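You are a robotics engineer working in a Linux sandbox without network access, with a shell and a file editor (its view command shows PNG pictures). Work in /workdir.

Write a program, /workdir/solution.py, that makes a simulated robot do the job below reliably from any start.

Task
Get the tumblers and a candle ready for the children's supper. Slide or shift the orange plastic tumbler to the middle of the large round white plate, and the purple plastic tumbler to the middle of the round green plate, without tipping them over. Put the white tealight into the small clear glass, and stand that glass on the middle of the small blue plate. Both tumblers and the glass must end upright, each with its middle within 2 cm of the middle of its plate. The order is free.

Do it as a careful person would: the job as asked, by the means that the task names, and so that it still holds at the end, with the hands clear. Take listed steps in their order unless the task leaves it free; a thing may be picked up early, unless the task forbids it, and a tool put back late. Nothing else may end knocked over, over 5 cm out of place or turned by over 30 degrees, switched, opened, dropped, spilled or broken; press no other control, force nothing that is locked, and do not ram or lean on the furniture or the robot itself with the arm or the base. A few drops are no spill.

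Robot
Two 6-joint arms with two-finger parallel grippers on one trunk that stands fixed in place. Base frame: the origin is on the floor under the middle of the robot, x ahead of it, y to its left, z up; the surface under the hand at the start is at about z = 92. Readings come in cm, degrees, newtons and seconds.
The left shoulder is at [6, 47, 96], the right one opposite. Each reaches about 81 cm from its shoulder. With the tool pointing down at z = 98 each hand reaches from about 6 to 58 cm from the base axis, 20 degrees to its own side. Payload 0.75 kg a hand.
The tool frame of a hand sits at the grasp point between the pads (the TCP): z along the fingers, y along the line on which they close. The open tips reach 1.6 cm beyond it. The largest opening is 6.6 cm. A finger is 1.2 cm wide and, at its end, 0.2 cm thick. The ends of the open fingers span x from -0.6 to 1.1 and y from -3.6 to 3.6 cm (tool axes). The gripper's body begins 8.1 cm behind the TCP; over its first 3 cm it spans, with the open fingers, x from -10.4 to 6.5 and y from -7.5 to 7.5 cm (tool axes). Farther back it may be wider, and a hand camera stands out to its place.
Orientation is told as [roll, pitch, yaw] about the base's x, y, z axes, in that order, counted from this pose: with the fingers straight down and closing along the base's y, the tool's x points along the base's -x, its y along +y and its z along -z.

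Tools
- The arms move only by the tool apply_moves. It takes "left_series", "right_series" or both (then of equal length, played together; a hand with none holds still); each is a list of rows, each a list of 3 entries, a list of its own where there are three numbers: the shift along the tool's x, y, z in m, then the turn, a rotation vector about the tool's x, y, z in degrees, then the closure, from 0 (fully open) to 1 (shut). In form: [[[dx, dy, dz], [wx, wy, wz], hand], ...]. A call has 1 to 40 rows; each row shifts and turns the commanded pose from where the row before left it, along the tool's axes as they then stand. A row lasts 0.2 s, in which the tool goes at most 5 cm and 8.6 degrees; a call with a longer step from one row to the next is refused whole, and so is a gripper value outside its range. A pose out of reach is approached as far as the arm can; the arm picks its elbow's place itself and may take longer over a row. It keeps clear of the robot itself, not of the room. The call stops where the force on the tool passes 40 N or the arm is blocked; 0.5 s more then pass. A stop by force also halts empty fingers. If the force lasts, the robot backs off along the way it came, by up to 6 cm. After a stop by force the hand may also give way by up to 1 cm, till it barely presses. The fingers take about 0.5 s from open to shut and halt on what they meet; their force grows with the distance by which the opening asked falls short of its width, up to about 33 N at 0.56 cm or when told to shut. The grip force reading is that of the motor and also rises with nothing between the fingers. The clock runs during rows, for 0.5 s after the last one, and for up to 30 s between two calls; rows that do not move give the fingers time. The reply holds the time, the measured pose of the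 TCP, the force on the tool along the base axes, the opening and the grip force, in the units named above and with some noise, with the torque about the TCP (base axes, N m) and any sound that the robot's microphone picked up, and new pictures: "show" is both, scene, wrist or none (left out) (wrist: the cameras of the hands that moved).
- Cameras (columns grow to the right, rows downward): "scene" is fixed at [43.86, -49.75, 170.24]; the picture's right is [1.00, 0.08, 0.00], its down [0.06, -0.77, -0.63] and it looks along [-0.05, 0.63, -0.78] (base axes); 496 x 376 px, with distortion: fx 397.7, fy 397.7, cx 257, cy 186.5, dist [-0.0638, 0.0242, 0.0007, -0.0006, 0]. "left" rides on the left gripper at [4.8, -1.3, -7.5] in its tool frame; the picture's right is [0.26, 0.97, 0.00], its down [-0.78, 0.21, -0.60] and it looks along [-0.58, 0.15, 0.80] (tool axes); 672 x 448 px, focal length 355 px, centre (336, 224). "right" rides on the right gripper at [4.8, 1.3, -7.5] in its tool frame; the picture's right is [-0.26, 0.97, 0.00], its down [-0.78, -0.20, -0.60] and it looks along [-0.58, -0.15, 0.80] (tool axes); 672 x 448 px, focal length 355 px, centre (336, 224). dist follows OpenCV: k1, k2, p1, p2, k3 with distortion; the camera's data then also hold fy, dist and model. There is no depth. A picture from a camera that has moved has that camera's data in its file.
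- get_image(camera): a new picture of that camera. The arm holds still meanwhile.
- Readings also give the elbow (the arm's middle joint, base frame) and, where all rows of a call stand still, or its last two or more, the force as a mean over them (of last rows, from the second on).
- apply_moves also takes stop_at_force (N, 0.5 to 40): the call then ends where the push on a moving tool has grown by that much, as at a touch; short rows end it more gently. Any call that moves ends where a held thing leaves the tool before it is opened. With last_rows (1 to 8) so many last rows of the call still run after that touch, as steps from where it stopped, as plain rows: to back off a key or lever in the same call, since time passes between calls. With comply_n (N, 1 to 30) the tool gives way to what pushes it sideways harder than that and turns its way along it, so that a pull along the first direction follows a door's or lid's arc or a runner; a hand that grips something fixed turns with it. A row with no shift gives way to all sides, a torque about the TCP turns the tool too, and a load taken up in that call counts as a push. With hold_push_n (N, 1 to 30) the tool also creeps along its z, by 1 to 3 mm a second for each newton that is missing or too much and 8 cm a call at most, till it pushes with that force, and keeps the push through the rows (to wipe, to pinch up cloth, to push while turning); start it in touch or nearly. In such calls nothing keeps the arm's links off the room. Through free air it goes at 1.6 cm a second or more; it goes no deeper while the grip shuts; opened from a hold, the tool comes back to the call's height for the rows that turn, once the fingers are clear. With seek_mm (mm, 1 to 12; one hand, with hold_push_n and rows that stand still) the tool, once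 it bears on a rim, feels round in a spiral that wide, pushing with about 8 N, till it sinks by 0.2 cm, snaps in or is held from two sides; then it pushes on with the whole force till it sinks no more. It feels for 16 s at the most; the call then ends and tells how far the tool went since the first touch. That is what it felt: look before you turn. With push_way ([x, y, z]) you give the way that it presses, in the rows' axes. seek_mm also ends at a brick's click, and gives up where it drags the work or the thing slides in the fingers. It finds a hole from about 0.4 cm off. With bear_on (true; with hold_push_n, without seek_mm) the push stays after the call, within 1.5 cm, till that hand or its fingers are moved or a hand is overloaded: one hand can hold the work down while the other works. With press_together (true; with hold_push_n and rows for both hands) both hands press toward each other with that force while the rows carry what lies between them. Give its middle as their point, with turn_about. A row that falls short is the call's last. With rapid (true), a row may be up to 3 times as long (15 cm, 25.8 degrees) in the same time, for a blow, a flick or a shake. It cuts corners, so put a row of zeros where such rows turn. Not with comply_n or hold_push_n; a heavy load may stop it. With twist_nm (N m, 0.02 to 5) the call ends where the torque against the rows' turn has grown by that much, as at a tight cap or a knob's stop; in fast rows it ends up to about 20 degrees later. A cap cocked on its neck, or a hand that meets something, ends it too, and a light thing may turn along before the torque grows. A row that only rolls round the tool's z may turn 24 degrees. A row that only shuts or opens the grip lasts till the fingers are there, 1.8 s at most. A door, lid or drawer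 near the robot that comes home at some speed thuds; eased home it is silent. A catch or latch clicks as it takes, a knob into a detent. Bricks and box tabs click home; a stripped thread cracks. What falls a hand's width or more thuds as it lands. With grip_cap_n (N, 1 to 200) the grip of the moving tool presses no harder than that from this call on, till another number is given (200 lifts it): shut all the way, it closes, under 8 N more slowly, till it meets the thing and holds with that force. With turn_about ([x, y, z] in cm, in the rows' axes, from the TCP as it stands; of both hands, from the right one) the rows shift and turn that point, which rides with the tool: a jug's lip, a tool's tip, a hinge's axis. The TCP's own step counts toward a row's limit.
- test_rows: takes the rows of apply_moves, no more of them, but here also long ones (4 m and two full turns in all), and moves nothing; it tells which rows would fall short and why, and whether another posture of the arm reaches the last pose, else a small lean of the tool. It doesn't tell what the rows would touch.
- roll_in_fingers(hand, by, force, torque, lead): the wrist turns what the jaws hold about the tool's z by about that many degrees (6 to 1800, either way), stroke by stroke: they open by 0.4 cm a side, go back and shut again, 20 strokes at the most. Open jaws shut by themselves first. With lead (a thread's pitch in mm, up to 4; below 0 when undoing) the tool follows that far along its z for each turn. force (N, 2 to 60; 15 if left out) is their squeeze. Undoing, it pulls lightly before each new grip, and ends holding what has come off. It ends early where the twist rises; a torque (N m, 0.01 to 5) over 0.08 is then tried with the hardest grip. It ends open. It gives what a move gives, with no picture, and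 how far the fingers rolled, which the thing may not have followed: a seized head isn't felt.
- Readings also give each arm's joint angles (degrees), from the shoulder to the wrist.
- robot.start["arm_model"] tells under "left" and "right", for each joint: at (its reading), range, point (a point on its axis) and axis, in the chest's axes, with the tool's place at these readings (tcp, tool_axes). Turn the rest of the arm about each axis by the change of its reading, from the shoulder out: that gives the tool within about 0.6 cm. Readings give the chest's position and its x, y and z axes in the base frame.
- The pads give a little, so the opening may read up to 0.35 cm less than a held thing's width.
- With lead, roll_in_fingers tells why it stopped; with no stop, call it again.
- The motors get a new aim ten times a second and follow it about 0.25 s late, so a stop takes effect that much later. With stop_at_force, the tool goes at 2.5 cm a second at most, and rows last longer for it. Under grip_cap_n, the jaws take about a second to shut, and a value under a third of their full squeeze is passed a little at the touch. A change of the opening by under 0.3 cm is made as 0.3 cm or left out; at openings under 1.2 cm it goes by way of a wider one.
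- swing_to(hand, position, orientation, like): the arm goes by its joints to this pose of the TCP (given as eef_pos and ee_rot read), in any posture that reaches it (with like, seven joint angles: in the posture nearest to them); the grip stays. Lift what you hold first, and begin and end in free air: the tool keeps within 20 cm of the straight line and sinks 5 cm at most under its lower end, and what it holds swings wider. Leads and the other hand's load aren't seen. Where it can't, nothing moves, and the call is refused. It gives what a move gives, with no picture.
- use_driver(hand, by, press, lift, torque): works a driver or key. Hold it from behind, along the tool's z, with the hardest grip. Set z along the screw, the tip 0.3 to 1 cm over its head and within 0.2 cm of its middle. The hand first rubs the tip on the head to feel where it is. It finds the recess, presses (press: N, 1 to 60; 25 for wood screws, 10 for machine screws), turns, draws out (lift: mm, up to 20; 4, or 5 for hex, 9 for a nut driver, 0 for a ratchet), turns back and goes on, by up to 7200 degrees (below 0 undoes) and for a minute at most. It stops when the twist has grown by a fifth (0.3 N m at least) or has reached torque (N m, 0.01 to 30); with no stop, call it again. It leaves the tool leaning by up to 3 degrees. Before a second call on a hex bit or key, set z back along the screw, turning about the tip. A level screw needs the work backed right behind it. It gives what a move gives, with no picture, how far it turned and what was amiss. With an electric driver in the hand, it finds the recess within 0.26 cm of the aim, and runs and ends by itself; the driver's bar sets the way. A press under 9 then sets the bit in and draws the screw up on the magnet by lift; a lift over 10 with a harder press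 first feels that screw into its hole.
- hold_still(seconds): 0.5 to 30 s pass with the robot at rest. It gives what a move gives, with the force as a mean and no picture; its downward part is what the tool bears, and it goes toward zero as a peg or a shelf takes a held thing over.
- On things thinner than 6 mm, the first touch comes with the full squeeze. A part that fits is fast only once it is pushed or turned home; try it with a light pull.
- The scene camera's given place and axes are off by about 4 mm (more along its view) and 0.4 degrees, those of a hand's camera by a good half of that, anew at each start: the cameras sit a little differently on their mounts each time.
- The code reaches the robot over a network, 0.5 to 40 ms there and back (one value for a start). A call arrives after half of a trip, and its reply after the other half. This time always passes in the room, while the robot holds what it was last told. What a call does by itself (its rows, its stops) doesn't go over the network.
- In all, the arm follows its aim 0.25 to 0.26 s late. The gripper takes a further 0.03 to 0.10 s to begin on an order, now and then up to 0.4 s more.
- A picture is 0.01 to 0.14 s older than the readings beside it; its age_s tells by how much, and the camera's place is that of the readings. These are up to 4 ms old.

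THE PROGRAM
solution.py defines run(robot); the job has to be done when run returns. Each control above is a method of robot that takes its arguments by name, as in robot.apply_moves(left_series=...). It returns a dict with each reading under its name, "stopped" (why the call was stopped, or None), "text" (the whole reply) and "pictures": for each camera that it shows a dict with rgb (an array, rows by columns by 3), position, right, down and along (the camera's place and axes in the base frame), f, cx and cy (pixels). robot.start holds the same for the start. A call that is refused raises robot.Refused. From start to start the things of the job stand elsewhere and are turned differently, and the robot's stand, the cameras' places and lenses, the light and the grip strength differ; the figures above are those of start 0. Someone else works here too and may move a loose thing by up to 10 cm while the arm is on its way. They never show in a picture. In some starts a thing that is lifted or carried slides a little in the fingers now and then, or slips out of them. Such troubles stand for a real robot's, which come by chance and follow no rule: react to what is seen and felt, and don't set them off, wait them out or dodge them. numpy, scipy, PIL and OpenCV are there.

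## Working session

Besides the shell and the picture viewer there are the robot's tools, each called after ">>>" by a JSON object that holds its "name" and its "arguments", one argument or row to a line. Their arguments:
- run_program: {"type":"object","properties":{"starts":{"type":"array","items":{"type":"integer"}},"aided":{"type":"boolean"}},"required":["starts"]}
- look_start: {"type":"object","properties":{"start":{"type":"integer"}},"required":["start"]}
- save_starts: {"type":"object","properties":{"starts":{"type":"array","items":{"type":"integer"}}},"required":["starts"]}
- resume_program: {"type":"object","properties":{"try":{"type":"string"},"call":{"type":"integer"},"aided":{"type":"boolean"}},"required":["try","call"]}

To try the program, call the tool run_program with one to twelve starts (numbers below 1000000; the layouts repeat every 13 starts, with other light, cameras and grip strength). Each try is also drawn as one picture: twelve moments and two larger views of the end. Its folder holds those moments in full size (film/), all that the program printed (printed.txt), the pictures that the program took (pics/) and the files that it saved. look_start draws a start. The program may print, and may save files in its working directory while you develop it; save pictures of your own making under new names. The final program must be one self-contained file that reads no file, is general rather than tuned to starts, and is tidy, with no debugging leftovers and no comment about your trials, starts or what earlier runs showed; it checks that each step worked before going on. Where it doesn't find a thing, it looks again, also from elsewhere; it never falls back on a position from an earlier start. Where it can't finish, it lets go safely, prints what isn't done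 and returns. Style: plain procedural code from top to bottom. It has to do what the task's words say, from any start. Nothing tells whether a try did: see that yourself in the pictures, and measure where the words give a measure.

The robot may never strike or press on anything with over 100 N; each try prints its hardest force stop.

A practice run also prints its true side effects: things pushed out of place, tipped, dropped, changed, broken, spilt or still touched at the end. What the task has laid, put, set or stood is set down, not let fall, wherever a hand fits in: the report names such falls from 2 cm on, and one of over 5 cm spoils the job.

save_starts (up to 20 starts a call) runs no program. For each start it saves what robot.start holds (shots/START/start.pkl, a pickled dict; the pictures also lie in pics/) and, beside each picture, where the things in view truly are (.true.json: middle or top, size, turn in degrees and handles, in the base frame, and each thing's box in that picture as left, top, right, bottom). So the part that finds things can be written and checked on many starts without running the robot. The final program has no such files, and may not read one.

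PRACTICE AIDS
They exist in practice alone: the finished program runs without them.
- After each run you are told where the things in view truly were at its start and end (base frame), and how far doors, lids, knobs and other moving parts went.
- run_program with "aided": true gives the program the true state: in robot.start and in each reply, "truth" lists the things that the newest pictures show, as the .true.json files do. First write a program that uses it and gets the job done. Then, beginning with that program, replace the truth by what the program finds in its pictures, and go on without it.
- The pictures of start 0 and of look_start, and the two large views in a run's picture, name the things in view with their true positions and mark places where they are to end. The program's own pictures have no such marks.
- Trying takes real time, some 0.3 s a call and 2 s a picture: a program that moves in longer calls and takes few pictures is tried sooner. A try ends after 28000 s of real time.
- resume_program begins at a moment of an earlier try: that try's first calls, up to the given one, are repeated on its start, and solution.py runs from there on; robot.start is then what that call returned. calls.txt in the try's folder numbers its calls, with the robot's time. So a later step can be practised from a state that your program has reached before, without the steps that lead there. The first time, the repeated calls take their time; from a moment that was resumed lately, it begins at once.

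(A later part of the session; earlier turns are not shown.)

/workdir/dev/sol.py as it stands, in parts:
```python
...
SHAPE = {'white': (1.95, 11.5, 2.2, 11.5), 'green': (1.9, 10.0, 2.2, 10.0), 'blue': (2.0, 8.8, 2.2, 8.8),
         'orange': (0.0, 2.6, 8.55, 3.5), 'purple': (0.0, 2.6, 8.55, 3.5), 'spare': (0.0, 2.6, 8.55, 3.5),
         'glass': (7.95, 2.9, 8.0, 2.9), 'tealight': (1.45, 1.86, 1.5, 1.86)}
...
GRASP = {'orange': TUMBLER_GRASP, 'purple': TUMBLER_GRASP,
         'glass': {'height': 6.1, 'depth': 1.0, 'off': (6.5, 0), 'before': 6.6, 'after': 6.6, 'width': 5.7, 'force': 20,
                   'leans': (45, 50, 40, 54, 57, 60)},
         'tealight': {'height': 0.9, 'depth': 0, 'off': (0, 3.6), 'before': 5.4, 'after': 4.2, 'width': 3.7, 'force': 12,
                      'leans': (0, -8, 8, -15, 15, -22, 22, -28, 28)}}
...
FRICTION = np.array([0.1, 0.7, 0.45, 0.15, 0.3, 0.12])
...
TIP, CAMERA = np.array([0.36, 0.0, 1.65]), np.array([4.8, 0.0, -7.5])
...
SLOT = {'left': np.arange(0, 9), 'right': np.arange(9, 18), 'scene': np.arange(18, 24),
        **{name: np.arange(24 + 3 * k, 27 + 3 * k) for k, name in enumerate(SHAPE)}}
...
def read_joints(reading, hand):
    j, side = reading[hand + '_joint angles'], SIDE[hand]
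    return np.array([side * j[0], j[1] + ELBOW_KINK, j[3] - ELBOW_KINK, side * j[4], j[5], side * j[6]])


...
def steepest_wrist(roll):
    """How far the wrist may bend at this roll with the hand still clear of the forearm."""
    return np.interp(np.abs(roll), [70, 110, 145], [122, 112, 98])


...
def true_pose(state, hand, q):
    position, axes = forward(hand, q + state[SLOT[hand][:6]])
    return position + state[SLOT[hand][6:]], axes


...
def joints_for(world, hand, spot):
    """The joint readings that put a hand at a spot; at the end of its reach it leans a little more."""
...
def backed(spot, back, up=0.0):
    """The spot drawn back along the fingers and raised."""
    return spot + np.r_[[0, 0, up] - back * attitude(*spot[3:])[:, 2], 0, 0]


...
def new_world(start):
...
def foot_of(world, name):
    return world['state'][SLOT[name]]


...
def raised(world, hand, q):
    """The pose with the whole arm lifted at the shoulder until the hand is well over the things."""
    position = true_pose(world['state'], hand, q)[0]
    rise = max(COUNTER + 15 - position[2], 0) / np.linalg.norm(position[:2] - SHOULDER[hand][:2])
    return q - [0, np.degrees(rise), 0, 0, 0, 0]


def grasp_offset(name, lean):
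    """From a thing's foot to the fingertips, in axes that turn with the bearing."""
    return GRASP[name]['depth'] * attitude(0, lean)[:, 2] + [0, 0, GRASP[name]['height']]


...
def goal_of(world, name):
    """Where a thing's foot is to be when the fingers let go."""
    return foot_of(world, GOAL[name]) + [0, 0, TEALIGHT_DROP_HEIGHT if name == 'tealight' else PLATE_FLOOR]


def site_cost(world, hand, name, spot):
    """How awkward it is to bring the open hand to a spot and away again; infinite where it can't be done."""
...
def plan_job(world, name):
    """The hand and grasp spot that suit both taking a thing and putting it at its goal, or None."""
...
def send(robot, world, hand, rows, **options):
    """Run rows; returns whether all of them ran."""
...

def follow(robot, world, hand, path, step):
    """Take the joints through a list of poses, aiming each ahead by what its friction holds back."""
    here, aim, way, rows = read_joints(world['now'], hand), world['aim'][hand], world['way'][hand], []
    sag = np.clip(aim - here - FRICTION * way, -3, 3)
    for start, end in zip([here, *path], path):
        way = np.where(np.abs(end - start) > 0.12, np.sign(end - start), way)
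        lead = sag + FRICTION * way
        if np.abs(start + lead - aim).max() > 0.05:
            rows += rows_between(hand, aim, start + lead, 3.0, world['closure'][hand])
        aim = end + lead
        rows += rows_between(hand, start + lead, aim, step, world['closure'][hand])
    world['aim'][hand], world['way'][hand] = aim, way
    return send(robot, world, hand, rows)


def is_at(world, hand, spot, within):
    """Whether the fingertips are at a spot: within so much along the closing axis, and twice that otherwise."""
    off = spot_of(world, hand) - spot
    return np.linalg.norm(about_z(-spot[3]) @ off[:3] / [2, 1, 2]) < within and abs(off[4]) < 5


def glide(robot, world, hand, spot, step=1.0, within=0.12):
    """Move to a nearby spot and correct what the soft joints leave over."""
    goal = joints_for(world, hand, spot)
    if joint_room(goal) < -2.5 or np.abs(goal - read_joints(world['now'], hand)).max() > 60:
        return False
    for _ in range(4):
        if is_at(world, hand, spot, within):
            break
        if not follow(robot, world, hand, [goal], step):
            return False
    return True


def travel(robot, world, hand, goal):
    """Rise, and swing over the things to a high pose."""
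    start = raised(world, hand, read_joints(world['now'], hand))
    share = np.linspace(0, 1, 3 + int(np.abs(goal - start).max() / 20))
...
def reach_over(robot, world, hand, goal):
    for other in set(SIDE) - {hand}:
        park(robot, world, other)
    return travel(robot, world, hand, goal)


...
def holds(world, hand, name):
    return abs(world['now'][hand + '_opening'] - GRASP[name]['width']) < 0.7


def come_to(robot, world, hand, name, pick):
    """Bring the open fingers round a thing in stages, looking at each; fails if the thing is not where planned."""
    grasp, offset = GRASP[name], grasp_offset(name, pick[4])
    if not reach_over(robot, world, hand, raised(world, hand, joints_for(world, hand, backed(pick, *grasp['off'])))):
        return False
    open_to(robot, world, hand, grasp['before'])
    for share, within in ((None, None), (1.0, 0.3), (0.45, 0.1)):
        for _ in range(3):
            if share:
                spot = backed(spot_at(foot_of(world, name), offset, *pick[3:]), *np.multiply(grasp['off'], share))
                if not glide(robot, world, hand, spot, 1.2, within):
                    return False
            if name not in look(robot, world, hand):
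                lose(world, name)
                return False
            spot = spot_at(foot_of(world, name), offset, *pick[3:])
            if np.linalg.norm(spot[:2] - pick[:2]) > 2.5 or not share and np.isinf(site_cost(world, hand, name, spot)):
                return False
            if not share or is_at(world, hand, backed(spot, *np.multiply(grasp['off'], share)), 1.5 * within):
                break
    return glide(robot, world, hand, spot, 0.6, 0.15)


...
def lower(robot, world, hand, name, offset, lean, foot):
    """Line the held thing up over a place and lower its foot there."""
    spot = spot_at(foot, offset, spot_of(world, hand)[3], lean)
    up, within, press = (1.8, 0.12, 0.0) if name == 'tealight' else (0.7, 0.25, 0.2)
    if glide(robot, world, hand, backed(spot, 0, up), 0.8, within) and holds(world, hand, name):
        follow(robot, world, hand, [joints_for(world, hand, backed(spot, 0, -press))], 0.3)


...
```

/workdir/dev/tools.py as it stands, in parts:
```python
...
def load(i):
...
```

```bash
cd /workdir/dev && cp sol.py sol_v1.py && python3 - <<'EOF'
s=open('sol.py').read()
def rep(a,b,n=1):
    global s
    assert s.count(a)==n,(s.count(a),a)
    s=s.replace(a,b)

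rep('''def grasp_offset(name, lean):''','''def lookout(world, hand, name, spot):
    """The high pose before a grasp, with the wrist bent as far as it takes to have the thing in the picture."""
    q = raised(world, hand, joints_for(world, hand, backed(spot, *GRASP[name]['off'])))
    for _ in range(7):
        position, axes = true_pose(world['state'], hand, q)
        ray = (foot_of(world, name) - position) @ axes - CAMERA
        if ray[0] < -0.24 * ray[2] or abs(q[5]) > 60:
            break
        q[4] = min(q[4] + 3, steepest_wrist(q[5]))
    return q


def grasp_offset(name, lean):''')

rep('''def follow(robot, world, hand, path, step):
    """Take the joints through a list of poses, aiming each ahead by what its friction holds back."""
    here, aim, way, rows = read_joints(world['now'], hand), world['aim'][hand], world['way'][hand], []
    sag = np.clip(aim - here - FRICTION * way, -3, 3)
    for start, end in zip([here, *path], path):
        way = np.where(np.abs(end - start) > 0.12, np.sign(end - start), way)
''','''def run_path(robot, world, hand, path, step, slack=False):
    """Take the joints through a list of poses, aiming each ahead by what its friction holds back."""
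    here, aim, way, rows = read_joints(world['now'], hand), world['aim'][hand], world['way'][hand], []
    sag = np.clip(aim - here - FRICTION * way, -3, 3)
    for start, end in zip([here, *path], path):
        way = np.where(np.abs(end - start) > 0.12, np.sign(end - start), 0 if slack else way)
''')
rep('''    world['aim'][hand], world['way'][hand] = aim, way
    return send(robot, world, hand, rows)
''','''    world['aim'][hand], world['way'][hand] = aim, way
    return send(robot, world, hand, rows)


def staggered(path):
    """The path in small steps that move the shoulder and the elbow in turn, first the one that lifts the hand."""
    steps = []
    for start, end in zip(path, path[1:]):
        shift, poses = end - start, np.linspace(start, end, 2 + int(np.abs(end - start)[1:3].min() / 1.3))
        for a, b in zip(poses, poses[1:]):
            between = (a + b) / 2
            between[1:3] = np.minimum(a, b)[1:3]
            steps += [between, b] if shift[1] * shift[2] < 0 else [b]
    return steps


def follow(robot, world, hand, path, step):
    """Run a path. In a stretched arm the friction of two joints adds up to a force stop, so that goes on by one at a time."""
    if run_path(robot, world, hand, path, step):
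        return True
    here = read_joints(world['now'], hand)
    if 'force' not in world['now']['stopped'] or here[2] > 55:
        return False
    nearest = np.abs(np.array(path) - here).max(1).argmin()
    return run_path(robot, world, hand, staggered([here, *path[min(nearest + 1, len(path) - 1):]]), step, slack=True)
''')

rep('''    if not reach_over(robot, world, hand, raised(world, hand, joints_for(world, hand, backed(pick, *grasp['off'])))):''',
    '''    if not reach_over(robot, world, hand, lookout(world, hand, name, pick)):''')

rep('''    if glide(robot, world, hand, backed(spot, 0, up), 0.8, within) and holds(world, hand, name):
        follow(robot, world, hand, [joints_for(world, hand, backed(spot, 0, -press))], 0.3)
''','''    if glide(robot, world, hand, backed(spot, 0, up), 0.8, within) and holds(world, hand, name):
        follow(robot, world, hand, [joints_for(world, hand, backed(spot, 0, -press))], 0.3)
''')
open('sol.py','w').write(s)
EOF
cat > t9.py <<'EOF'
# planner on disturbed layouts
from tools import *
import sol,time,sys
from sol import *
np.set_printoptions(suppress=True,precision=1,linewidth=220)
rng=np.random.default_rng(int(sys.argv[1]))
for trial in range(int(sys.argv[2])):
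    i=trial%13;s,T=load(i);w=new_world(s)
    for n in SHAPE: w['state'][SLOT[n][:2]]=T[n][:2];w['known'].add(n)
    for n in ('orange','purple'): w['state'][SLOT[n][:2]]=goal_of(w,n)[:2]
    m=('tealight','glass')[trial//13%2]
    while True:
        a=rng.uniform(0,7);xy=T[m][:2]+rng.uniform(3,10)*np.array([np.cos(a),np.sin(a)])
        if xy[0]>29 and all(np.linalg.norm(xy-foot_of(w,o)[:2])>SHAPE[o][3]+SHAPE[m][3]+1 for o in SHAPE if o!=m): break
    w['state'][SLOT[m][:2]]=xy;out=[]
    desc=f"{i} {m} te{foot_of(w,'tealight')[:2]} gl{foot_of(w,'glass')[:2]}"
    for n in ('tealight','glass'):
        p=plan_job(w,n);out.append('NONE' if p is None else f'{p[0][0]}{p[1][3:]} {site_cost(w,p[0],n,p[1]):.1f}')
        w['state'][SLOT[n][:2]]=goal_of(w,n)[:2]
    print(desc,out,flush=True)
EOF
(OMP_NUM_THREADS=1 nohup python3 t9.py 1 208 > t9.out 2>&1 &) ; cat ../solution.py
```

```text
import sys
sys.path.insert(0,'/workdir/dev')
from wrap import run
```

>>> {"name": "run_program", "arguments": {
  "starts": [0,1,4,5,6,7],
  "aided": true
}}

```text
start 0: the program ran to its end; ended at 154 s after 84 calls; force stops 0; side effects: none; picture: runs/008_start0/film.png
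truly, at the start (base frame, cm): orange beaker middle [43.9, 22.5, 96.8], turned -90.0 degrees; plate5 top [43.9, 27.0, 92.5], turned -90.0 degrees; purple beaker middle [43.9, -13.7, 96.8], turned -90.0 degrees; dirty plate top [43.9, -17.0, 92.5], turned -90.0 degrees; tealight middle [41.4, 9.6, 92.7], turned 168.0 degrees; juice glass middle [42.0, -2.2, 96.0], turned -76.0 degrees; side plate4 top [65.2, 3.1, 92.5], turned -86.0 degrees; dinner plate middle [43.9, 27.0, 93.1], turned -90.0 degrees; green plate middle [43.9, -17.0, 93.1], turned -90.0 degrees; gas hob front left knob middle [40.5, 51.5, 94.0], turned to 0.0 degrees (shut 0.0, open 160.0); blue beaker middle [65.9, 25.0, 96.3], turned -90.0 degrees
truly, at the end (base frame, cm): orange beaker middle [44.1, 27.1, 96.8], turned -90.0 degrees; plate5 top [43.9, 27.0, 92.5], turned -90.0 degrees; purple beaker middle [44.0, -16.9, 96.8], turned -90.0 degrees; tealight middle [65.0, 2.9, 94.1], turned -168.0 degrees; juice glass middle [65.2, 2.9, 96.5], turned -52.0 degrees; side plate4 top [65.2, 3.1, 92.5], turned -86.0 degrees; gas hob front left knob middle [40.5, 51.5, 94.0], turned to 0.0 degrees (shut 0.0, open 160.0); room thermostat middle [33.6, -68.2, 96.8], turned -152.0 degrees; gas hob back left knob middle [52.2, 51.5, 94.0], turned to 0.0 degrees (shut 0.0, open 160.0); dinner plate middle [43.9, 27.0, 93.1], turned -90.0 degrees; black filling valve middle [49.0, -68.4, 97.0], turned to 0.0 degrees (shut 0.0, open 90.0); gas hob back right knob middle [63.8, 51.5, 94.0], turned to 0.0 degrees (shut 0.0, open 160.0); green plate middle [43.9, -17.0, 93.1], turned -90.0 degrees
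truly, parts that move: gas hob front left knob turns from 0 (shut) to 160 (open) degrees: 0 at the start, 0 to 0 on the way, 0 at the end; gas hob back left knob turns from 0 (shut) to 160 (open) degrees: 0 at the start, 0 to 0 on the way, 0 at the end; gas hob back right knob turns from 0 (shut) to 160 (open) degrees: 0 at the start, 0 to 0 on the way, 0 at the end; oven temperature dial turns from 0 (shut) to 250 (open) degrees: 0 at the start, 0 to 0 on the way, 0 at the end; gas hob front right knob turns from 0 (shut) to 160 (open) degrees: 0 at the start, 0 to 0 on the way, 0 at the end; left middle socket switch turns from -7 (shut) to 7 (open) degrees: -7 at the start, -7 to -7 on the way, -7 at the end; right middle socket switch turns from -7 (shut) to 7 (open) degrees: -7 at the start, -7 to -7 on the way, -7 at the end; black filling valve turns from 0 (shut) to 90 (open) degrees: 0 at the start, 0 to 0 on the way, 0 at the end
real 513 pics 23 62 moves 423 plans ['ora', 'pur', 'tea', 'gla'] stops 0

start 1: the program ran to its end; ended at 214 s after 110 calls; force stops 1, the hardest at 40 N; side effects: none; picture: runs/008_start1/film.png
truly, at the start (base frame, cm): orange beaker middle [42.0, -0.3, 96.8], turned -90.0 degrees; plate5 top [42.0, 4.2, 92.5], turned -90.0 degrees; purple beaker middle [42.0, -36.5, 96.8], turned -90.0 degrees; dirty plate top [42.0, -39.8, 92.5], turned -90.0 degrees; tealight middle [39.6, -11.9, 92.7], turned -14.0 degrees; juice glass middle [30.2, -22.1, 96.0], turned 80.0 degrees; side plate4 top [66.6, -24.1, 92.5], turned -148.0 degrees; gas hob front left knob middle [35.5, 41.5, 94.0], turned to 0.0 degrees (shut 0.0, open 160.0); green plate middle [42.0, -39.8, 93.1], turned -90.0 degrees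; gas hob back left knob middle [47.2, 41.5, 94.0], turned to 0.0 degrees (shut 0.0, open 160.0); gas hob back right knob middle [58.8, 41.5, 94.0], turned to 0.0 degrees (shut 0.0, open 160.0); room thermostat middle [28.6, -78.2, 96.8], turned -152.0 degrees
truly, at the end (base frame, cm): orange beaker middle [42.2, 4.1, 96.8], turned -89.0 degrees; plate5 top [42.0, 4.2, 92.5], turned -90.0 degrees; purple beaker middle [42.3, -39.9, 96.8], turned -90.0 degrees; dirty plate top [42.0, -39.8, 92.5], turned -90.0 degrees; tealight middle [66.7, -24.1, 94.1], turned -10.0 degrees; juice glass middle [66.9, -24.1, 96.5], turned 84.0 degrees; side plate4 top [66.6, -24.1, 92.5], turned -148.0 degrees; green plate middle [42.0, -39.8, 93.1], turned -90.0 degrees; room thermostat middle [28.6, -78.2, 96.8], turned -152.0 degrees; black filling valve middle [44.0, -78.4, 97.0], turned to 0.0 degrees (shut 0.0, open 90.0); blue filling valve middle [55.0, -80.4, 113.0], turned to 0.0 degrees (shut 0.0, open 90.0)
truly, parts that move: gas hob front left knob turns from 0 (shut) to 160 (open) degrees: 0 at the start, 0 to 0 on the way, 0 at the end; gas hob back left knob turns from 0 (shut) to 160 (open) degrees: 0 at the start, 0 to 0 on the way, 0 at the end; gas hob back right knob turns from 0 (shut) to 160 (open) degrees: 0 at the start, 0 to 0 on the way, 0 at the end; black filling valve turns from 0 (shut) to 90 (open) degrees: 0 at the start, 0 to 0 on the way, 0 at the end; blue filling valve turns from 0 (shut) to 90 (open) degrees: 0 at the start, 0 to 0 on the way, 0 at the end
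real 705 pics 32 79 moves 590 plans ['ora', 'pur', 'tea', 'gla'] stops 1

start 4: the program ran to its end; ended at 156 s after 88 calls; force stops 0; side effects: none; picture: runs/008_start4/film.png
truly, at the start (base frame, cm): orange beaker middle [42.0, 25.8, 96.8], turned -90.0 degrees; plate5 top [42.0, 30.3, 92.5], turned -90.0 degrees; purple beaker middle [42.0, -10.4, 96.8], turned -90.0 degrees; tealight middle [38.1, 15.4, 92.7], turned 5.0 degrees; juice glass middle [29.9, 8.3, 96.0], turned 168.0 degrees; side plate4 top [65.0, 10.2, 92.5], turned 6.0 degrees; dinner plate middle [42.0, 30.3, 93.1], turned -90.0 degrees; thermostat minus button middle [29.5, -70.7, 95.2], slid to -0.0 (shut 0.0, open 0.2); room thermostat middle [28.6, -73.2, 96.8], turned -152.0 degrees; gas hob front left knob middle [35.5, 46.5, 94.0], turned to 0.0 degrees (shut 0.0, open 160.0); blue filling valve middle [55.0, -75.4, 113.0], turned to 0.0 degrees (shut 0.0, open 90.0); gas hob back left knob middle [47.2, 46.5, 94.0], turned to 0.0 degrees (shut 0.0, open 160.0); green plate middle [42.0, -13.7, 93.1], turned -90.0 degrees; washing machine program dial middle [26.4, 8.4, 78.5], turned to 0.0 degrees (shut 0.0, open 315.0); washing machine soap drawer middle [33.5, 26.6, 77.1], slid to 0.0 (shut 0.0, open 18.0); blue beaker middle [64.0, 28.3, 96.3], turned -90.0 degrees
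truly, at the end (base frame, cm): orange beaker middle [42.2, 30.3, 96.8], turned -80.0 degrees; purple beaker middle [42.3, -13.7, 96.8], turned -91.0 degrees; dirty plate top [42.0, -13.7, 92.5], turned -90.0 degrees; tealight middle [64.9, 10.1, 94.1], turned 17.0 degrees; juice glass middle [65.1, 10.2, 96.5], turned -172.0 degrees; side plate4 top [65.0, 10.2, 92.5], turned 6.0 degrees; gas hob back left knob middle [47.2, 46.5, 94.0], turned to 0.0 degrees (shut 0.0, open 160.0); thermostat minus button middle [29.5, -70.7, 95.2], slid to -0.0 (shut 0.0, open 0.2); room thermostat middle [28.6, -73.2, 96.8], turned -152.0 degrees; thermostat plus button middle [26.0, -72.6, 95.2], slid to -0.0 (shut 0.0, open 0.2); dinner plate middle [42.0, 30.3, 93.1], turned -90.0 degrees; black filling valve middle [44.0, -73.4, 97.0], turned to 0.0 degrees (shut 0.0, open 90.0); oven temperature dial middle [21.8, 54.0, 81.2], turned to 0.0 degrees (shut 0.0, open 250.0); blue filling valve middle [55.0, -75.4, 113.0], turned to 0.0 degrees (shut 0.0, open 90.0); gas hob back right knob middle [58.8, 46.5, 94.0], turned to 0.0 degrees (shut 0.0, open 160.0)
truly, parts that move: thermostat minus button slides from 0 (shut) to 2 (open) mm: -0 at the start, -0 to -0 on the way, -0 at the end; gas hob front left knob turns from 0 (shut) to 160 (open) degrees: 0 at the start, 0 to 0 on the way, 0 at the end; blue filling valve turns from 0 (shut) to 90 (open) degrees: 0 at the start, 0 to 0 on the way, 0 at the end; gas hob back left knob turns from 0 (shut) to 160 (open) degrees: 0 at the start, 0 to 0 on the way, 0 at the end; washing machine program dial turns from 0 (shut) to 315 (open) degrees: 0 at the start, 0 to 0 on the way, 0 at the end; washing machine soap drawer slides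 from 0 (shut) to 180 (open) mm: 0 at the start, 0 to 0 on the way, 0 at the end; gas hob back right knob turns from 0 (shut) to 160 (open) degrees: 0 at the start, 0 to 0 on the way, 0 at the end; oven temperature dial turns from 0 (shut) to 250 (open) degrees: 0 at the start, 0 to 0 on the way, 0 at the end
real 513 pics 23 59 moves 428 plans ['ora', 'pur', 'tea', 'gla'] stops 0

start 5: the program ran to its end; ended at 201 s after 111 calls; force stops 0; side effects: juice glass1 tipped; picture: runs/008_start5/film.png
truly, at the start (base frame, cm): orange beaker middle [42.0, 28.3, 96.8], turned -90.0 degrees; plate5 top [42.0, 32.8, 92.5], turned -90.0 degrees; purple beaker middle [42.0, -7.9, 96.8], turned -90.0 degrees; tealight middle [27.1, 8.2, 92.7], turned 72.0 degrees; juice glass middle [44.4, 13.2, 96.0], turned -101.0 degrees; side plate4 top [66.1, 14.5, 92.5], turned 8.0 degrees; dinner plate middle [42.0, 32.8, 93.1], turned -90.0 degrees; gas hob front left knob middle [35.5, 46.5, 94.0], turned to 0.0 degrees (shut 0.0, open 160.0); thermostat minus button middle [29.5, -70.7, 95.2], slid to -0.0 (shut 0.0, open 0.2); room thermostat middle [28.6, -73.2, 96.8], turned -152.0 degrees; thermostat plus button middle [26.0, -72.6, 95.2], slid to -0.0 (shut 0.0, open 0.2); gas hob back left knob middle [47.2, 46.5, 94.0], turned to 0.0 degrees (shut 0.0, open 160.0); black filling valve middle [44.0, -73.4, 97.0], turned to 0.0 degrees (shut 0.0, open 90.0); blue filling valve middle [55.0, -75.4, 113.0], turned to 0.0 degrees (shut 0.0, open 90.0); blue beaker middle [64.0, 30.8, 96.3], turned -90.0 degrees; gas hob back right knob middle [58.8, 46.5, 94.0], turned to 0.0 degrees (shut 0.0, open 160.0)
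truly, at the end (base frame, cm): orange beaker middle [42.2, 33.0, 96.8], turned -91.0 degrees; purple beaker middle [41.8, -11.4, 96.8], turned -90.0 degrees; dirty plate top [42.0, -11.2, 92.5], turned -90.0 degrees; juice glass middle [50.2, 8.1, 94.7], turned -130.0 degrees; side plate4 top [66.1, 14.5, 92.5], turned 8.0 degrees; gas hob front left knob middle [35.5, 46.5, 94.0], turned to 0.0 degrees (shut 0.0, open 160.0); gas hob back left knob middle [47.2, 46.5, 94.0], turned to 0.0 degrees (shut 0.0, open 160.0); thermostat minus button middle [29.5, -70.7, 95.2], slid to -0.0 (shut 0.0, open 0.2); room thermostat middle [28.6, -73.2, 96.8], turned -152.0 degrees; dinner plate middle [42.0, 32.8, 93.1], turned -90.0 degrees; thermostat plus button middle [26.0, -72.6, 95.2], slid to -0.0 (shut 0.0, open 0.2); black filling valve middle [44.0, -73.4, 97.0], turned to 0.0 degrees (shut 0.0, open 90.0); blue filling valve middle [55.0, -75.4, 113.0], turned to 0.0 degrees (shut 0.0, open 90.0); gas hob back right knob middle [58.8, 46.5, 94.0], turned to 0.0 degrees (shut 0.0, open 160.0)
truly, parts that move: gas hob front left knob turns from 0 (shut) to 160 (open) degrees: 0 at the start, 0 to 0 on the way, 0 at the end; thermostat minus button slides from 0 (shut) to 2 (open) mm: -0 at the start, -0 to -0 on the way, -0 at the end; thermostat plus button slides from 0 (shut) to 2 (open) mm: -0 at the start, -0 to -0 on the way, -0 at the end; gas hob back left knob turns from 0 (shut) to 160 (open) degrees: 0 at the start, 0 to 0 on the way, 0 at the end; black filling valve turns from 0 (shut) to 90 (open) degrees: 0 at the start, 0 to 0 on the way, 0 at the end; blue filling valve turns from 0 (shut) to 90 (open) degrees: 0 at the start, 0 to 0 on the way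, 0 at the end; gas hob back right knob turns from 0 (shut) to 160 (open) degrees: 0 at the start, 0 to 0 on the way, 0 at the end; washing machine soap drawer slides from 0 (shut) to 180 (open) mm: 0 at the start, 0 to 0 on the way, 0 at the end
Not done: the tealight is not in its place.
Not done: the glass is not in its place.
real 699 pics 35 100 moves 562 plans ['ora', 'pur', 'tea', 'gla'] stops 1

start 6: the program ran to its end; ended at 152 s after 82 calls; force stops 0; side effects: none; picture: runs/008_start6/film.png
truly, at the start (base frame, cm): orange beaker middle [42.0, 22.2, 96.8], turned -90.0 degrees; plate5 top [42.0, 26.7, 92.5], turned -90.0 degrees; purple beaker middle [42.0, -14.0, 96.8], turned -90.0 degrees; dirty plate top [42.0, -17.3, 92.5], turned -90.0 degrees; tealight middle [28.4, 7.6, 92.7], turned 105.0 degrees; juice glass middle [28.3, -0.5, 96.0], turned 144.0 degrees; side plate4 top [57.4, 3.5, 92.5], turned 93.0 degrees; dinner plate middle [42.0, 26.7, 93.1], turned -90.0 degrees; thermostat minus button middle [29.5, -75.7, 95.2], slid to -0.0 (shut 0.0, open 0.2); room thermostat middle [28.6, -78.2, 96.8], turned -152.0 degrees; gas hob front left knob middle [35.5, 41.5, 94.0], turned to 0.0 degrees (shut 0.0, open 160.0); green plate middle [42.0, -17.3, 93.1], turned -90.0 degrees; gas hob back left knob middle [47.2, 41.5, 94.0], turned to 0.0 degrees (shut 0.0, open 160.0); side plate middle [57.4, 3.5, 93.1], turned 93.0 degrees
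truly, at the end (base frame, cm): orange beaker middle [42.1, 26.8, 96.8], turned -90.0 degrees; plate5 top [42.0, 26.6, 92.5], turned -90.0 degrees; purple beaker middle [42.2, -17.3, 96.8], turned -90.0 degrees; tealight middle [57.4, 3.2, 94.1], turned 108.0 degrees; juice glass middle [57.6, 3.4, 96.5], turned 146.0 degrees; side plate4 top [57.4, 3.5, 92.5], turned 93.0 degrees; gas hob front left knob middle [35.5, 41.5, 94.0], turned to 0.0 degrees (shut 0.0, open 160.0); gas hob back left knob middle [47.2, 41.5, 94.0], turned to 0.0 degrees (shut 0.0, open 160.0); dinner plate middle [42.0, 26.6, 93.1], turned -90.0 degrees; oven temperature dial middle [21.8, 49.0, 81.2], turned to 0.0 degrees (shut 0.0, open 250.0); black filling valve middle [44.0, -78.4, 97.0], turned to 0.0 degrees (shut 0.0, open 90.0); gas hob back right knob middle [58.8, 41.5, 94.0], turned to 0.0 degrees (shut 0.0, open 160.0); green plate middle [42.0, -17.3, 93.1], turned -90.0 degrees
truly, parts that move: thermostat minus button slides from 0 (shut) to 2 (open) mm: -0 at the start, -0 to -0 on the way, -0 at the end; gas hob front left knob turns from 0 (shut) to 160 (open) degrees: 0 at the start, 0 to 0 on the way, 0 at the end; gas hob back left knob turns from 0 (shut) to 160 (open) degrees: 0 at the start, 0 to 0 on the way, 0 at the end; gas hob back right knob turns from 0 (shut) to 160 (open) degrees: 0 at the start, 0 to 0 on the way, 0 at the end; oven temperature dial turns from 0 (shut) to 250 (open) degrees: 0 at the start, 0 to 0 on the way, 0 at the end; gas hob front right knob turns from 0 (shut) to 160 (open) degrees: 0 at the start, 0 to 0 on the way, 0 at the end; black filling valve turns from 0 (shut) to 90 (open) degrees: 0 at the start, 0 to 0 on the way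, 0 at the end
real 519 pics 23 63 moves 432 plans ['ora', 'pur', 'tea', 'gla'] stops 0

start 7: the program ran to its end; ended at 154 s after 92 calls; force stops 0; side effects: none; picture: runs/008_start7/film.png
truly, at the start (base frame, cm): orange beaker middle [42.0, -1.6, 96.8], turned -90.0 degrees; plate5 top [42.0, 2.9, 92.5], turned -90.0 degrees; purple beaker middle [42.0, -37.8, 96.8], turned -90.0 degrees; dirty plate top [42.0, -41.1, 92.5], turned -90.0 degrees; tealight middle [29.3, -15.3, 92.7], turned -72.0 degrees; juice glass middle [43.9, -23.5, 96.0], turned 3.0 degrees; side plate4 top [57.7, -20.3, 92.5], turned 178.0 degrees; gas hob front left knob middle [35.5, 36.5, 94.0], turned to 0.0 degrees (shut 0.0, open 160.0); green plate middle [42.0, -41.1, 93.1], turned -90.0 degrees; gas hob back left knob middle [47.2, 36.5, 94.0], turned to 0.0 degrees (shut 0.0, open 160.0); gas hob back right knob middle [58.8, 36.5, 94.0], turned to 0.0 degrees (shut 0.0, open 160.0); side plate middle [57.7, -20.3, 93.1], turned 178.0 degrees
truly, at the end (base frame, cm): orange beaker middle [42.3, 2.9, 96.8], turned -90.0 degrees; purple beaker middle [42.2, -41.1, 96.8], turned -89.0 degrees; dirty plate top [42.0, -41.1, 92.5], turned -90.0 degrees; juice glass middle [57.9, -20.2, 96.5], turned 0.0 degrees; side plate4 top [57.7, -20.3, 92.5], turned 178.0 degrees; gas hob front left knob middle [35.5, 36.5, 94.0], turned to 0.0 degrees (shut 0.0, open 160.0); green plate middle [42.0, -41.1, 93.1], turned -90.0 degrees; gas hob back left knob middle [47.2, 36.5, 94.0], turned to 0.0 degrees (shut 0.0, open 160.0); gas hob back right knob middle [58.8, 36.5, 94.0], turned to 0.0 degrees (shut 0.0, open 160.0); room thermostat middle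 [28.6, -83.2, 96.8], turned -152.0 degrees; black filling valve middle [44.0, -83.4, 97.0], turned to 0.0 degrees (shut 0.0, open 90.0)
truly, parts that move: gas hob front left knob turns from 0 (shut) to 160 (open) degrees: 0 at the start, 0 to 0 on the way, 0 at the end; gas hob back left knob turns from 0 (shut) to 160 (open) degrees: 0 at the start, 0 to 0 on the way, 0 at the end; gas hob back right knob turns from 0 (shut) to 160 (open) degrees: 0 at the start, 0 to 0 on the way, 0 at the end; gas hob front right knob turns from 0 (shut) to 160 (open) degrees: 0 at the start, 0 to 0 on the way, 0 at the end; black filling valve turns from 0 (shut) to 90 (open) degrees: 0 at the start, 0 to 0 on the way, 0 at the end
real 498 pics 25 62 moves 409 plans ['ora', 'pur', 'tea', 'gla'] stops 0
```

```bash
cd /workdir; sed -n '/PLAN glass/,$p' runs/008_start5/dbg.txt | cut -c1-220 | head -40; echo; sed -n '/PLAN tea/,$p' runs/008_start1/dbg.txt | grep -v "stops so far"| cut -c1-220 | head -70; wc -l dev/t9.out; grep -c NONE dev/t9.out
```

```text
[68] PLAN glass ('left', array([ 45.77,  12.44,  97.45, -30.  ,  45.  ]), array([-44.,  18.,  96.,  23.,  25., 142.]))
[69] travel ['left'] True t 118.3
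[71]   obs left gr(0.67,1.00)[0.8,-0.6,-0.1] pu(0.47,1.00)[0.7,-0.6,0.6] gl(1.00,1.00)[0.7,-0.4,0.1] te(0.86,0.86)[0.6,-0.3,1.0] [-0.6, -0.1, 0.0, 3.5, -1.0, 3.0, 0.4, -0.9, -0.3]
[72]   glide True [ 41.7  14.7 102.1 -30.   45. ] off [-0.09 -0.05  0.45 -0.26  0.7 ] lead [-0.   0.2 -0.2 -0.2 -0.   0.1] op 6.55 0.0
[73]   obs left gr(0.33,1.00)[0.8,-0.6,-0.1] pu(0.47,1.00)[0.7,-0.6,0.6] gl(1.00,1.00)[0.7,-0.4,0.1] te(0.83,0.83)[0.6,-0.3,1.1] [-0.7, -0.1, 0.1, 3.4, -1.0, 3.0, 0.4, -0.9, -0.3]
[74]   glide True [ 43.9  13.5  99.5 -30.   45. ] off [ 0.03 -0.01  0.   -0.03 -0.06] lead [ 0.1  0.1 -1.1  0.7  0.  -0.6] op 6.55 0.0
[75]   obs left gr(0.28,1.00)[0.8,-0.6,-0.1] gl(1.00,1.00)[0.7,-0.4,0.1] te(0.81,0.81)[0.6,-0.3,1.0] [-0.6, -0.1, 0.1, 3.4, -0.9, 3.0, 0.4, -0.9, -0.2]
[76]   glide True [ 45.7  12.4  97.4 -30.   45. ] off [-0.11  0.13 -0.01 -0.1  -0.08] lead [ 0.1  0.1 -1.1  0.2 -0.2 -0.6] op 6.55 0.1
[76] come_to ['left', 'glass'] True t 128.4
[79] STOPPED apply_moves stopped in row 2 (left hand): the held thing left the tool; the commanded pose is now the measured one
[79] text ['stopped in row 2 (left hand): the held thing left the tool; the commanded pose is now the measured one']
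[79]   glide False [ 45.9  12.6 101.1 -29.9  45. ] off [ 0.19 -0.05  0.7  -0.27  1.04] lead [0. 0. 0. 0. 0. 0.] op 2.75 0.0
[79] carry ['left', 'glass'] (array([0.74, 0.21, 5.41]), False) t 133.6
[81]   glide True [ 42.   14.8 106.3 -30.   46. ] off [ 0.04  0.03 -0.62 -0.26 -0.9 ] lead [-0.3 -1.3  0.4  0.4  0.2 -0.4] op 6.61 0.1
[82]   obs left gr(0.44,1.00)[0.8,-0.6,-0.1] pu(0.47,1.00)[0.7,-0.6,0.6] [-0.6, -0.1, 0.0, 3.2, -0.8, 3.1, 0.4, -0.9, -0.2]
[82] lose ['glass'] None t 137.4
[82] let_go ['left', 'glass'] None t 137.4
[83] travel ['left'] True t 141.9
[84] text ['taken']
[84]   obs scene wh(1.00,1.00)[0.5,-0.3,-0.1] gr(0.92,0.92)[0.8,-0.6,-0.1] bl(1.00,1.00)[0.6,-0.3,-0.0] or(1.00,1.00)[0.4,-0.3,0.6] pu(1.00,1.00)[0.7,-0.6,0.6] sp(0.86,0.86)[0.7,-0.2,0.0] 
[85] travel ['left'] True t 146.7
[86]   obs left wh(0.44,1.00)[0.5,-0.3,-0.1] gr(0.42,1.00)[0.8,-0.6,-0.1] pu(0.44,1.00)[0.7,-0.6,0.6] [-0.7, -0.3, 0.0, 3.4, -0.3, 2.9, 0.5, -0.9, -0.1]
[86] look_at [] {'purple', 'white', 'green'} t 147.4
[87] travel ['left'] True t 150.9
[88]   obs left  [-0.7, -0.3, 0.0, 3.4, -0.3, 2.9, 0.5, -0.9, -0.1]
[88] look_at [] set() t 151.6
[89] travel ['left'] True t 154.0
[90]   obs left wh(0.31,1.00)[0.5,-0.3,-0.1] [-0.7, -0.2, -0.0, 3.3, -0.1, 2.9, 0.4, -1.0, -0.0]
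[90] look_at [] {'white'} t 154.7
[91] travel ['left'] True t 158.0
[92]   obs left wh(0.39,0.93)[0.5,-0.3,-0.1] bl(0.50,1.00)[0.7,-0.3,-0.0] or(0.42,0.71)[0.4,-0.3,0.5] sp(0.47,1.00)[0.7,-0.2,0.0] [-0.7, -0.3, -0.1, 3.6, -0.3, 3.1, 0.4, -1.0, -0.0]
[92] look_at [] {'white', 'orange', 'blue', 'spare'} t 158.8
[93] travel ['left'] True t 162.3
[94]   obs left gr(0.39,1.00)[0.8,-0.6,-0.1] [-0.8, -0.2, -0.1, 3.4, -0.4, 3.2, 0.4, -1.0, 0.0]
[94] look_at [] {'green'} t 163.0
[95] travel ['left'] True t 165.8
[96]   obs left gr(0.64,1.00)[0.8,-0.6,-0.1] [-0.7, -0.1, -0.0, 3.5, -0.5, 3.0, 0.4, -1.0, 0.0]
[96] look_at [] {'green'} t 166.5
[97] travel ['left'] True t 170.7
[98]   obs left wh(0.56,1.00)[0.5,-0.3,-0.1] or(0.67,1.00)[0.4,-0.3,0.6] [-0.7, -0.3, 0.2, 3.6, -0.4, 2.7, 0.2, -1.0, -0.1]

[62] PLAN tealight ('right', array([  39.68,  -12.9 ,   92.97, -130.  ,    0.  ]), array([47., 40., 60., -1., 80., -4.]))
[63] travel ['right'] True t 135.0
[65]   obs right wh(0.61,1.00)[0.2,-0.8,-0.2] or(0.28,1.00)[0.3,-0.8,0.5] sp(0.69,0.69)[0.3,-1.0,0.0] te(1.00,1.00)[0.1,-0.9,0.1] [-0.5, 0.1, -0.1, 0.9, 0.4, 0.9, 0.2, -1.0, 0.1]
[66]   glide True [  39.7  -12.8   96.6 -130.     0. ] off [-0.02 -0.01 -0.25 -0.19 -0.11] lead [ 0.2 -0.7 -0.4 -0.2  0.5  0.3] op 5.4 0.1
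[67]   obs right wh(0.50,1.00)[0.2,-0.8,-0.2] sp(0.50,1.00)[0.3,-1.0,0.0] te(1.00,1.00)[0.1,-0.9,0.1] [-0.6, 0.1, -0.1, 1.0, 0.7, 0.7, 0.2, -0.9, 0.1]
[69]   glide True [  39.7  -12.8   94.6 -130.     0. ] off [-0.03  0.01 -0.05  0.22  0.18] lead [-0.1 -2.6  0.8 -0.1 -0.1  0.6] op 5.4 0.2
[70]   obs right wh(0.31,1.00)[0.2,-0.8,-0.2] te(1.00,1.00)[0.1,-0.9,0.1] [-0.5, 0.1, -0.0, 1.1, 0.8, 0.7, 0.2, -0.9, 0.2]
[71]   glide True [  39.7  -12.8   93.  -130.     0. ] off [-0.01 -0.03  0.18 -0.06  0.03] lead [-0.1 -1.2  1.  -0.2 -0.5  0.8] op 5.4 0.1
[71] come_to ['right', 'tealight'] True t 146.0
[73]   glide True [  39.7  -12.9  103.  -130.3    0.1] off [ 0.11  0.19 -0.22 -0.19  0.52] lead [ 0.1 -2.7 -0.6 -0.4  0.3  0.7] op 3.67 11.5
[75]   obs right wh(0.44,1.00)[0.2,-0.8,-0.2] gr(0.31,1.00)[0.0,-1.1,-0.1] sp(0.47,1.00)[0.3,-1.0,0.0] gl(0.58,1.00)[0.0,-0.9,0.1] te(0.75,0.96)[0.2,-0.8,9.8] [-0.5, 0.1, -0.0, 0.6, 0.8, 0.8, 0.2, -0.8, 0.2]
[75]   load [0.07 0.01 0.82] -> [ 0.14 -0.04  1.03] True op 3.67 11.2
[75] carry ['right', 'tealight'] (array([ 0.14, -0.04,  1.03]), True) t 154.9
[77]   glide True [  30.1  -23.1  101.8 -129.7    0.1] off [-0.02  0.01 -0.03 -0.   -0.33] lead [ 0.3 -0.9  0.1 -0.3  0.5  0.6] op 3.67 11.6
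[78] lower ['right', 'tealight'] None t 159.2
[81]   glide True [  30.   -23.   103.7 -129.4   -0.1] off [ 0.18 -0.01 -0.39 -0.01  0.9 ] lead [ 0.1 -2.6 -1.1 -0.1  1.   0.6] op 3.17 0.2
[82]   obs right wh(0.42,1.00)[0.2,-0.8,-0.2] gr(0.31,1.00)[0.0,-1.1,-0.1] sp(0.47,1.00)[0.3,-0.9,0.0] gl(0.83,1.00)[0.0,-0.9,0.1] te(1.00,1.00)[0.0,-0.9,1.0] [-0.5, 0.1, -0.0, 0.6, 0.8, 0.7, 0.2, -0.8, 0.2]
[82] let_go ['right', 'tealight'] None t 164.1
[82] finish ['tealight'] True t 164.1
[82] PLAN glass ('right', array([ 30.93, -22.9 ,  97.49,  10.  ,  45.  ]), array([ 68.,  -4., 122., -54.,  47., -91.]))
[83] travel ['right'] True t 170.7
[85]   obs right wh(0.58,1.00)[0.2,-0.8,-0.2] or(0.47,1.00)[0.3,-0.8,0.5] gl(1.00,1.00)[0.0,-0.9,0.1] te(0.89,0.89)[-0.0,-0.9,1.0] [-0.3, -0.1, 0.2, 0.7, 0.2, 1.2, 0.2, -0.9, 0.1]
[86]   glide True [ 26.4 -23.7 102.1  10.   45. ] off [ 0.04 -0.07  0.13  0.03  0.21] lead [ 0.9  0.1 -1.1 -0.5  1.6  0.5] op 6.58 0.1
[87]   obs right gl(0.89,1.00)[0.0,-0.9,0.1] te(0.81,0.81)[-0.1,-1.0,1.0] [-0.3, -0.1, 0.2, 0.6, 0.3, 1.2, 0.2, -0.9, 0.0]
[91]   glide True [ 28.9 -23.3  99.6  10.   45. ] off [-0.07 -0.09 -0.18 -0.04 -0.33] lead [ 0.8 -1.9 -0.1  0.   1.6 -0. ] op 6.58 0.0
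[92]   obs right gl(0.92,1.00)[0.0,-0.9,0.1] te(0.69,0.69)[-0.1,-0.9,1.0] [-0.3, -0.1, 0.3, 0.6, 0.3, 1.2, 0.2, -0.9, 0.1]
[94]   glide True [ 28.9 -23.3  99.6  10.   45. ] off [-0.03  0.03 -0.01  0.15  0.11] lead [ 0.6 -1.8 -0.  -0.1  1.6  0.1] op 6.58 0.1
[95]   obs right gl(0.97,0.97)[0.0,-0.9,0.1] te(0.69,0.69)[-0.0,-0.9,1.0] [-0.3, -0.1, 0.3, 0.7, 0.3, 1.1, 0.2, -0.9, 0.2]
[97]   glide True [ 30.9 -22.9  97.5  10.   45. ] off [-0.03  0.08 -0.13  0.2   0.01] lead [ 0.3 -2.   0.  -0.1  1.1  0.1] op 6.58 0.0
[97] come_to ['right', 'glass'] True t 186.9
[100]   glide True [ 31.  -22.9 100.9  10.1  45. ] off [-0.05  0.13  0.22  0.17 -0.03] lead [ 0.8 -2.1 -1.  -0.9  1.   0.6] op 5.59 17.0
[102]   obs right bl(0.69,1.00)[0.2,-1.0,-0.0] gl(0.64,0.79)[0.2,-1.0,3.0] te(0.97,0.97)[0.2,-1.0,3.8] [-0.4, -0.1, 0.3, 0.7, 0.0, 1.2, 0.2, -0.9, 0.2]
[102]   load [ 0.74 -0.03  5.22] -> [0.93 0.05 5.19] True op 5.59 17.2
[102] carry ['right', 'glass'] (array([0.93, 0.05, 5.19]), True) t 200.2
[103]   glide True [ 67.7 -24.9  98.3  10.4  45. ] off [ 0.02  0.07  0.16 -0.03  0.04] lead [-0.3 -1.7  0.9 -0.7 -0.6  0.4] op 5.59 17.1
[104] lower ['right', 'glass'] None t 203.1
[107]   glide True [ 63.3 -25.7 102.6  10.4  45.7] off [-0.07  0.22 -0.12  0.48 -0.37] lead [-0.3 -3.6 -0.3 -0.4  0.1  0.4] op 6.59 0.1
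[108]   obs right bl(0.67,0.92)[0.2,-1.0,-0.1] sp(0.36,1.00)[0.3,-0.9,0.0] gl(0.83,1.00)[0.2,-1.0,0.6] te(0.86,0.86)[0.0,-1.0,1.6] [-0.4, -0.0, 0.2, 1.1, 0.1, 0.6, 0.3, -0.9, 0.2]
[108] let_go ['right', 'glass'] None t 209.0
[108] finish ['glass'] True t 209.0
[109] travel ['right'] True t 213.6
[110] text ['taken']
[110]   obs scene wh(1.00,1.00)[0.2,-0.7,-0.2] gr(0.86,0.94)[0.1,-1.1,-0.1] bl(1.00,1.00)[0.2,-1.0,-0.1] or(1.00,1.00)[0.2,-0.8,0.5] pu(0.94,0.94)[0.1,-0.9,0.5] sp(0.86,0.86)[0.3,-0.9,0.0] gl(0.64,0.64)[0.2,-1.0,0.6] te(
194 dev/t9.out
1
```

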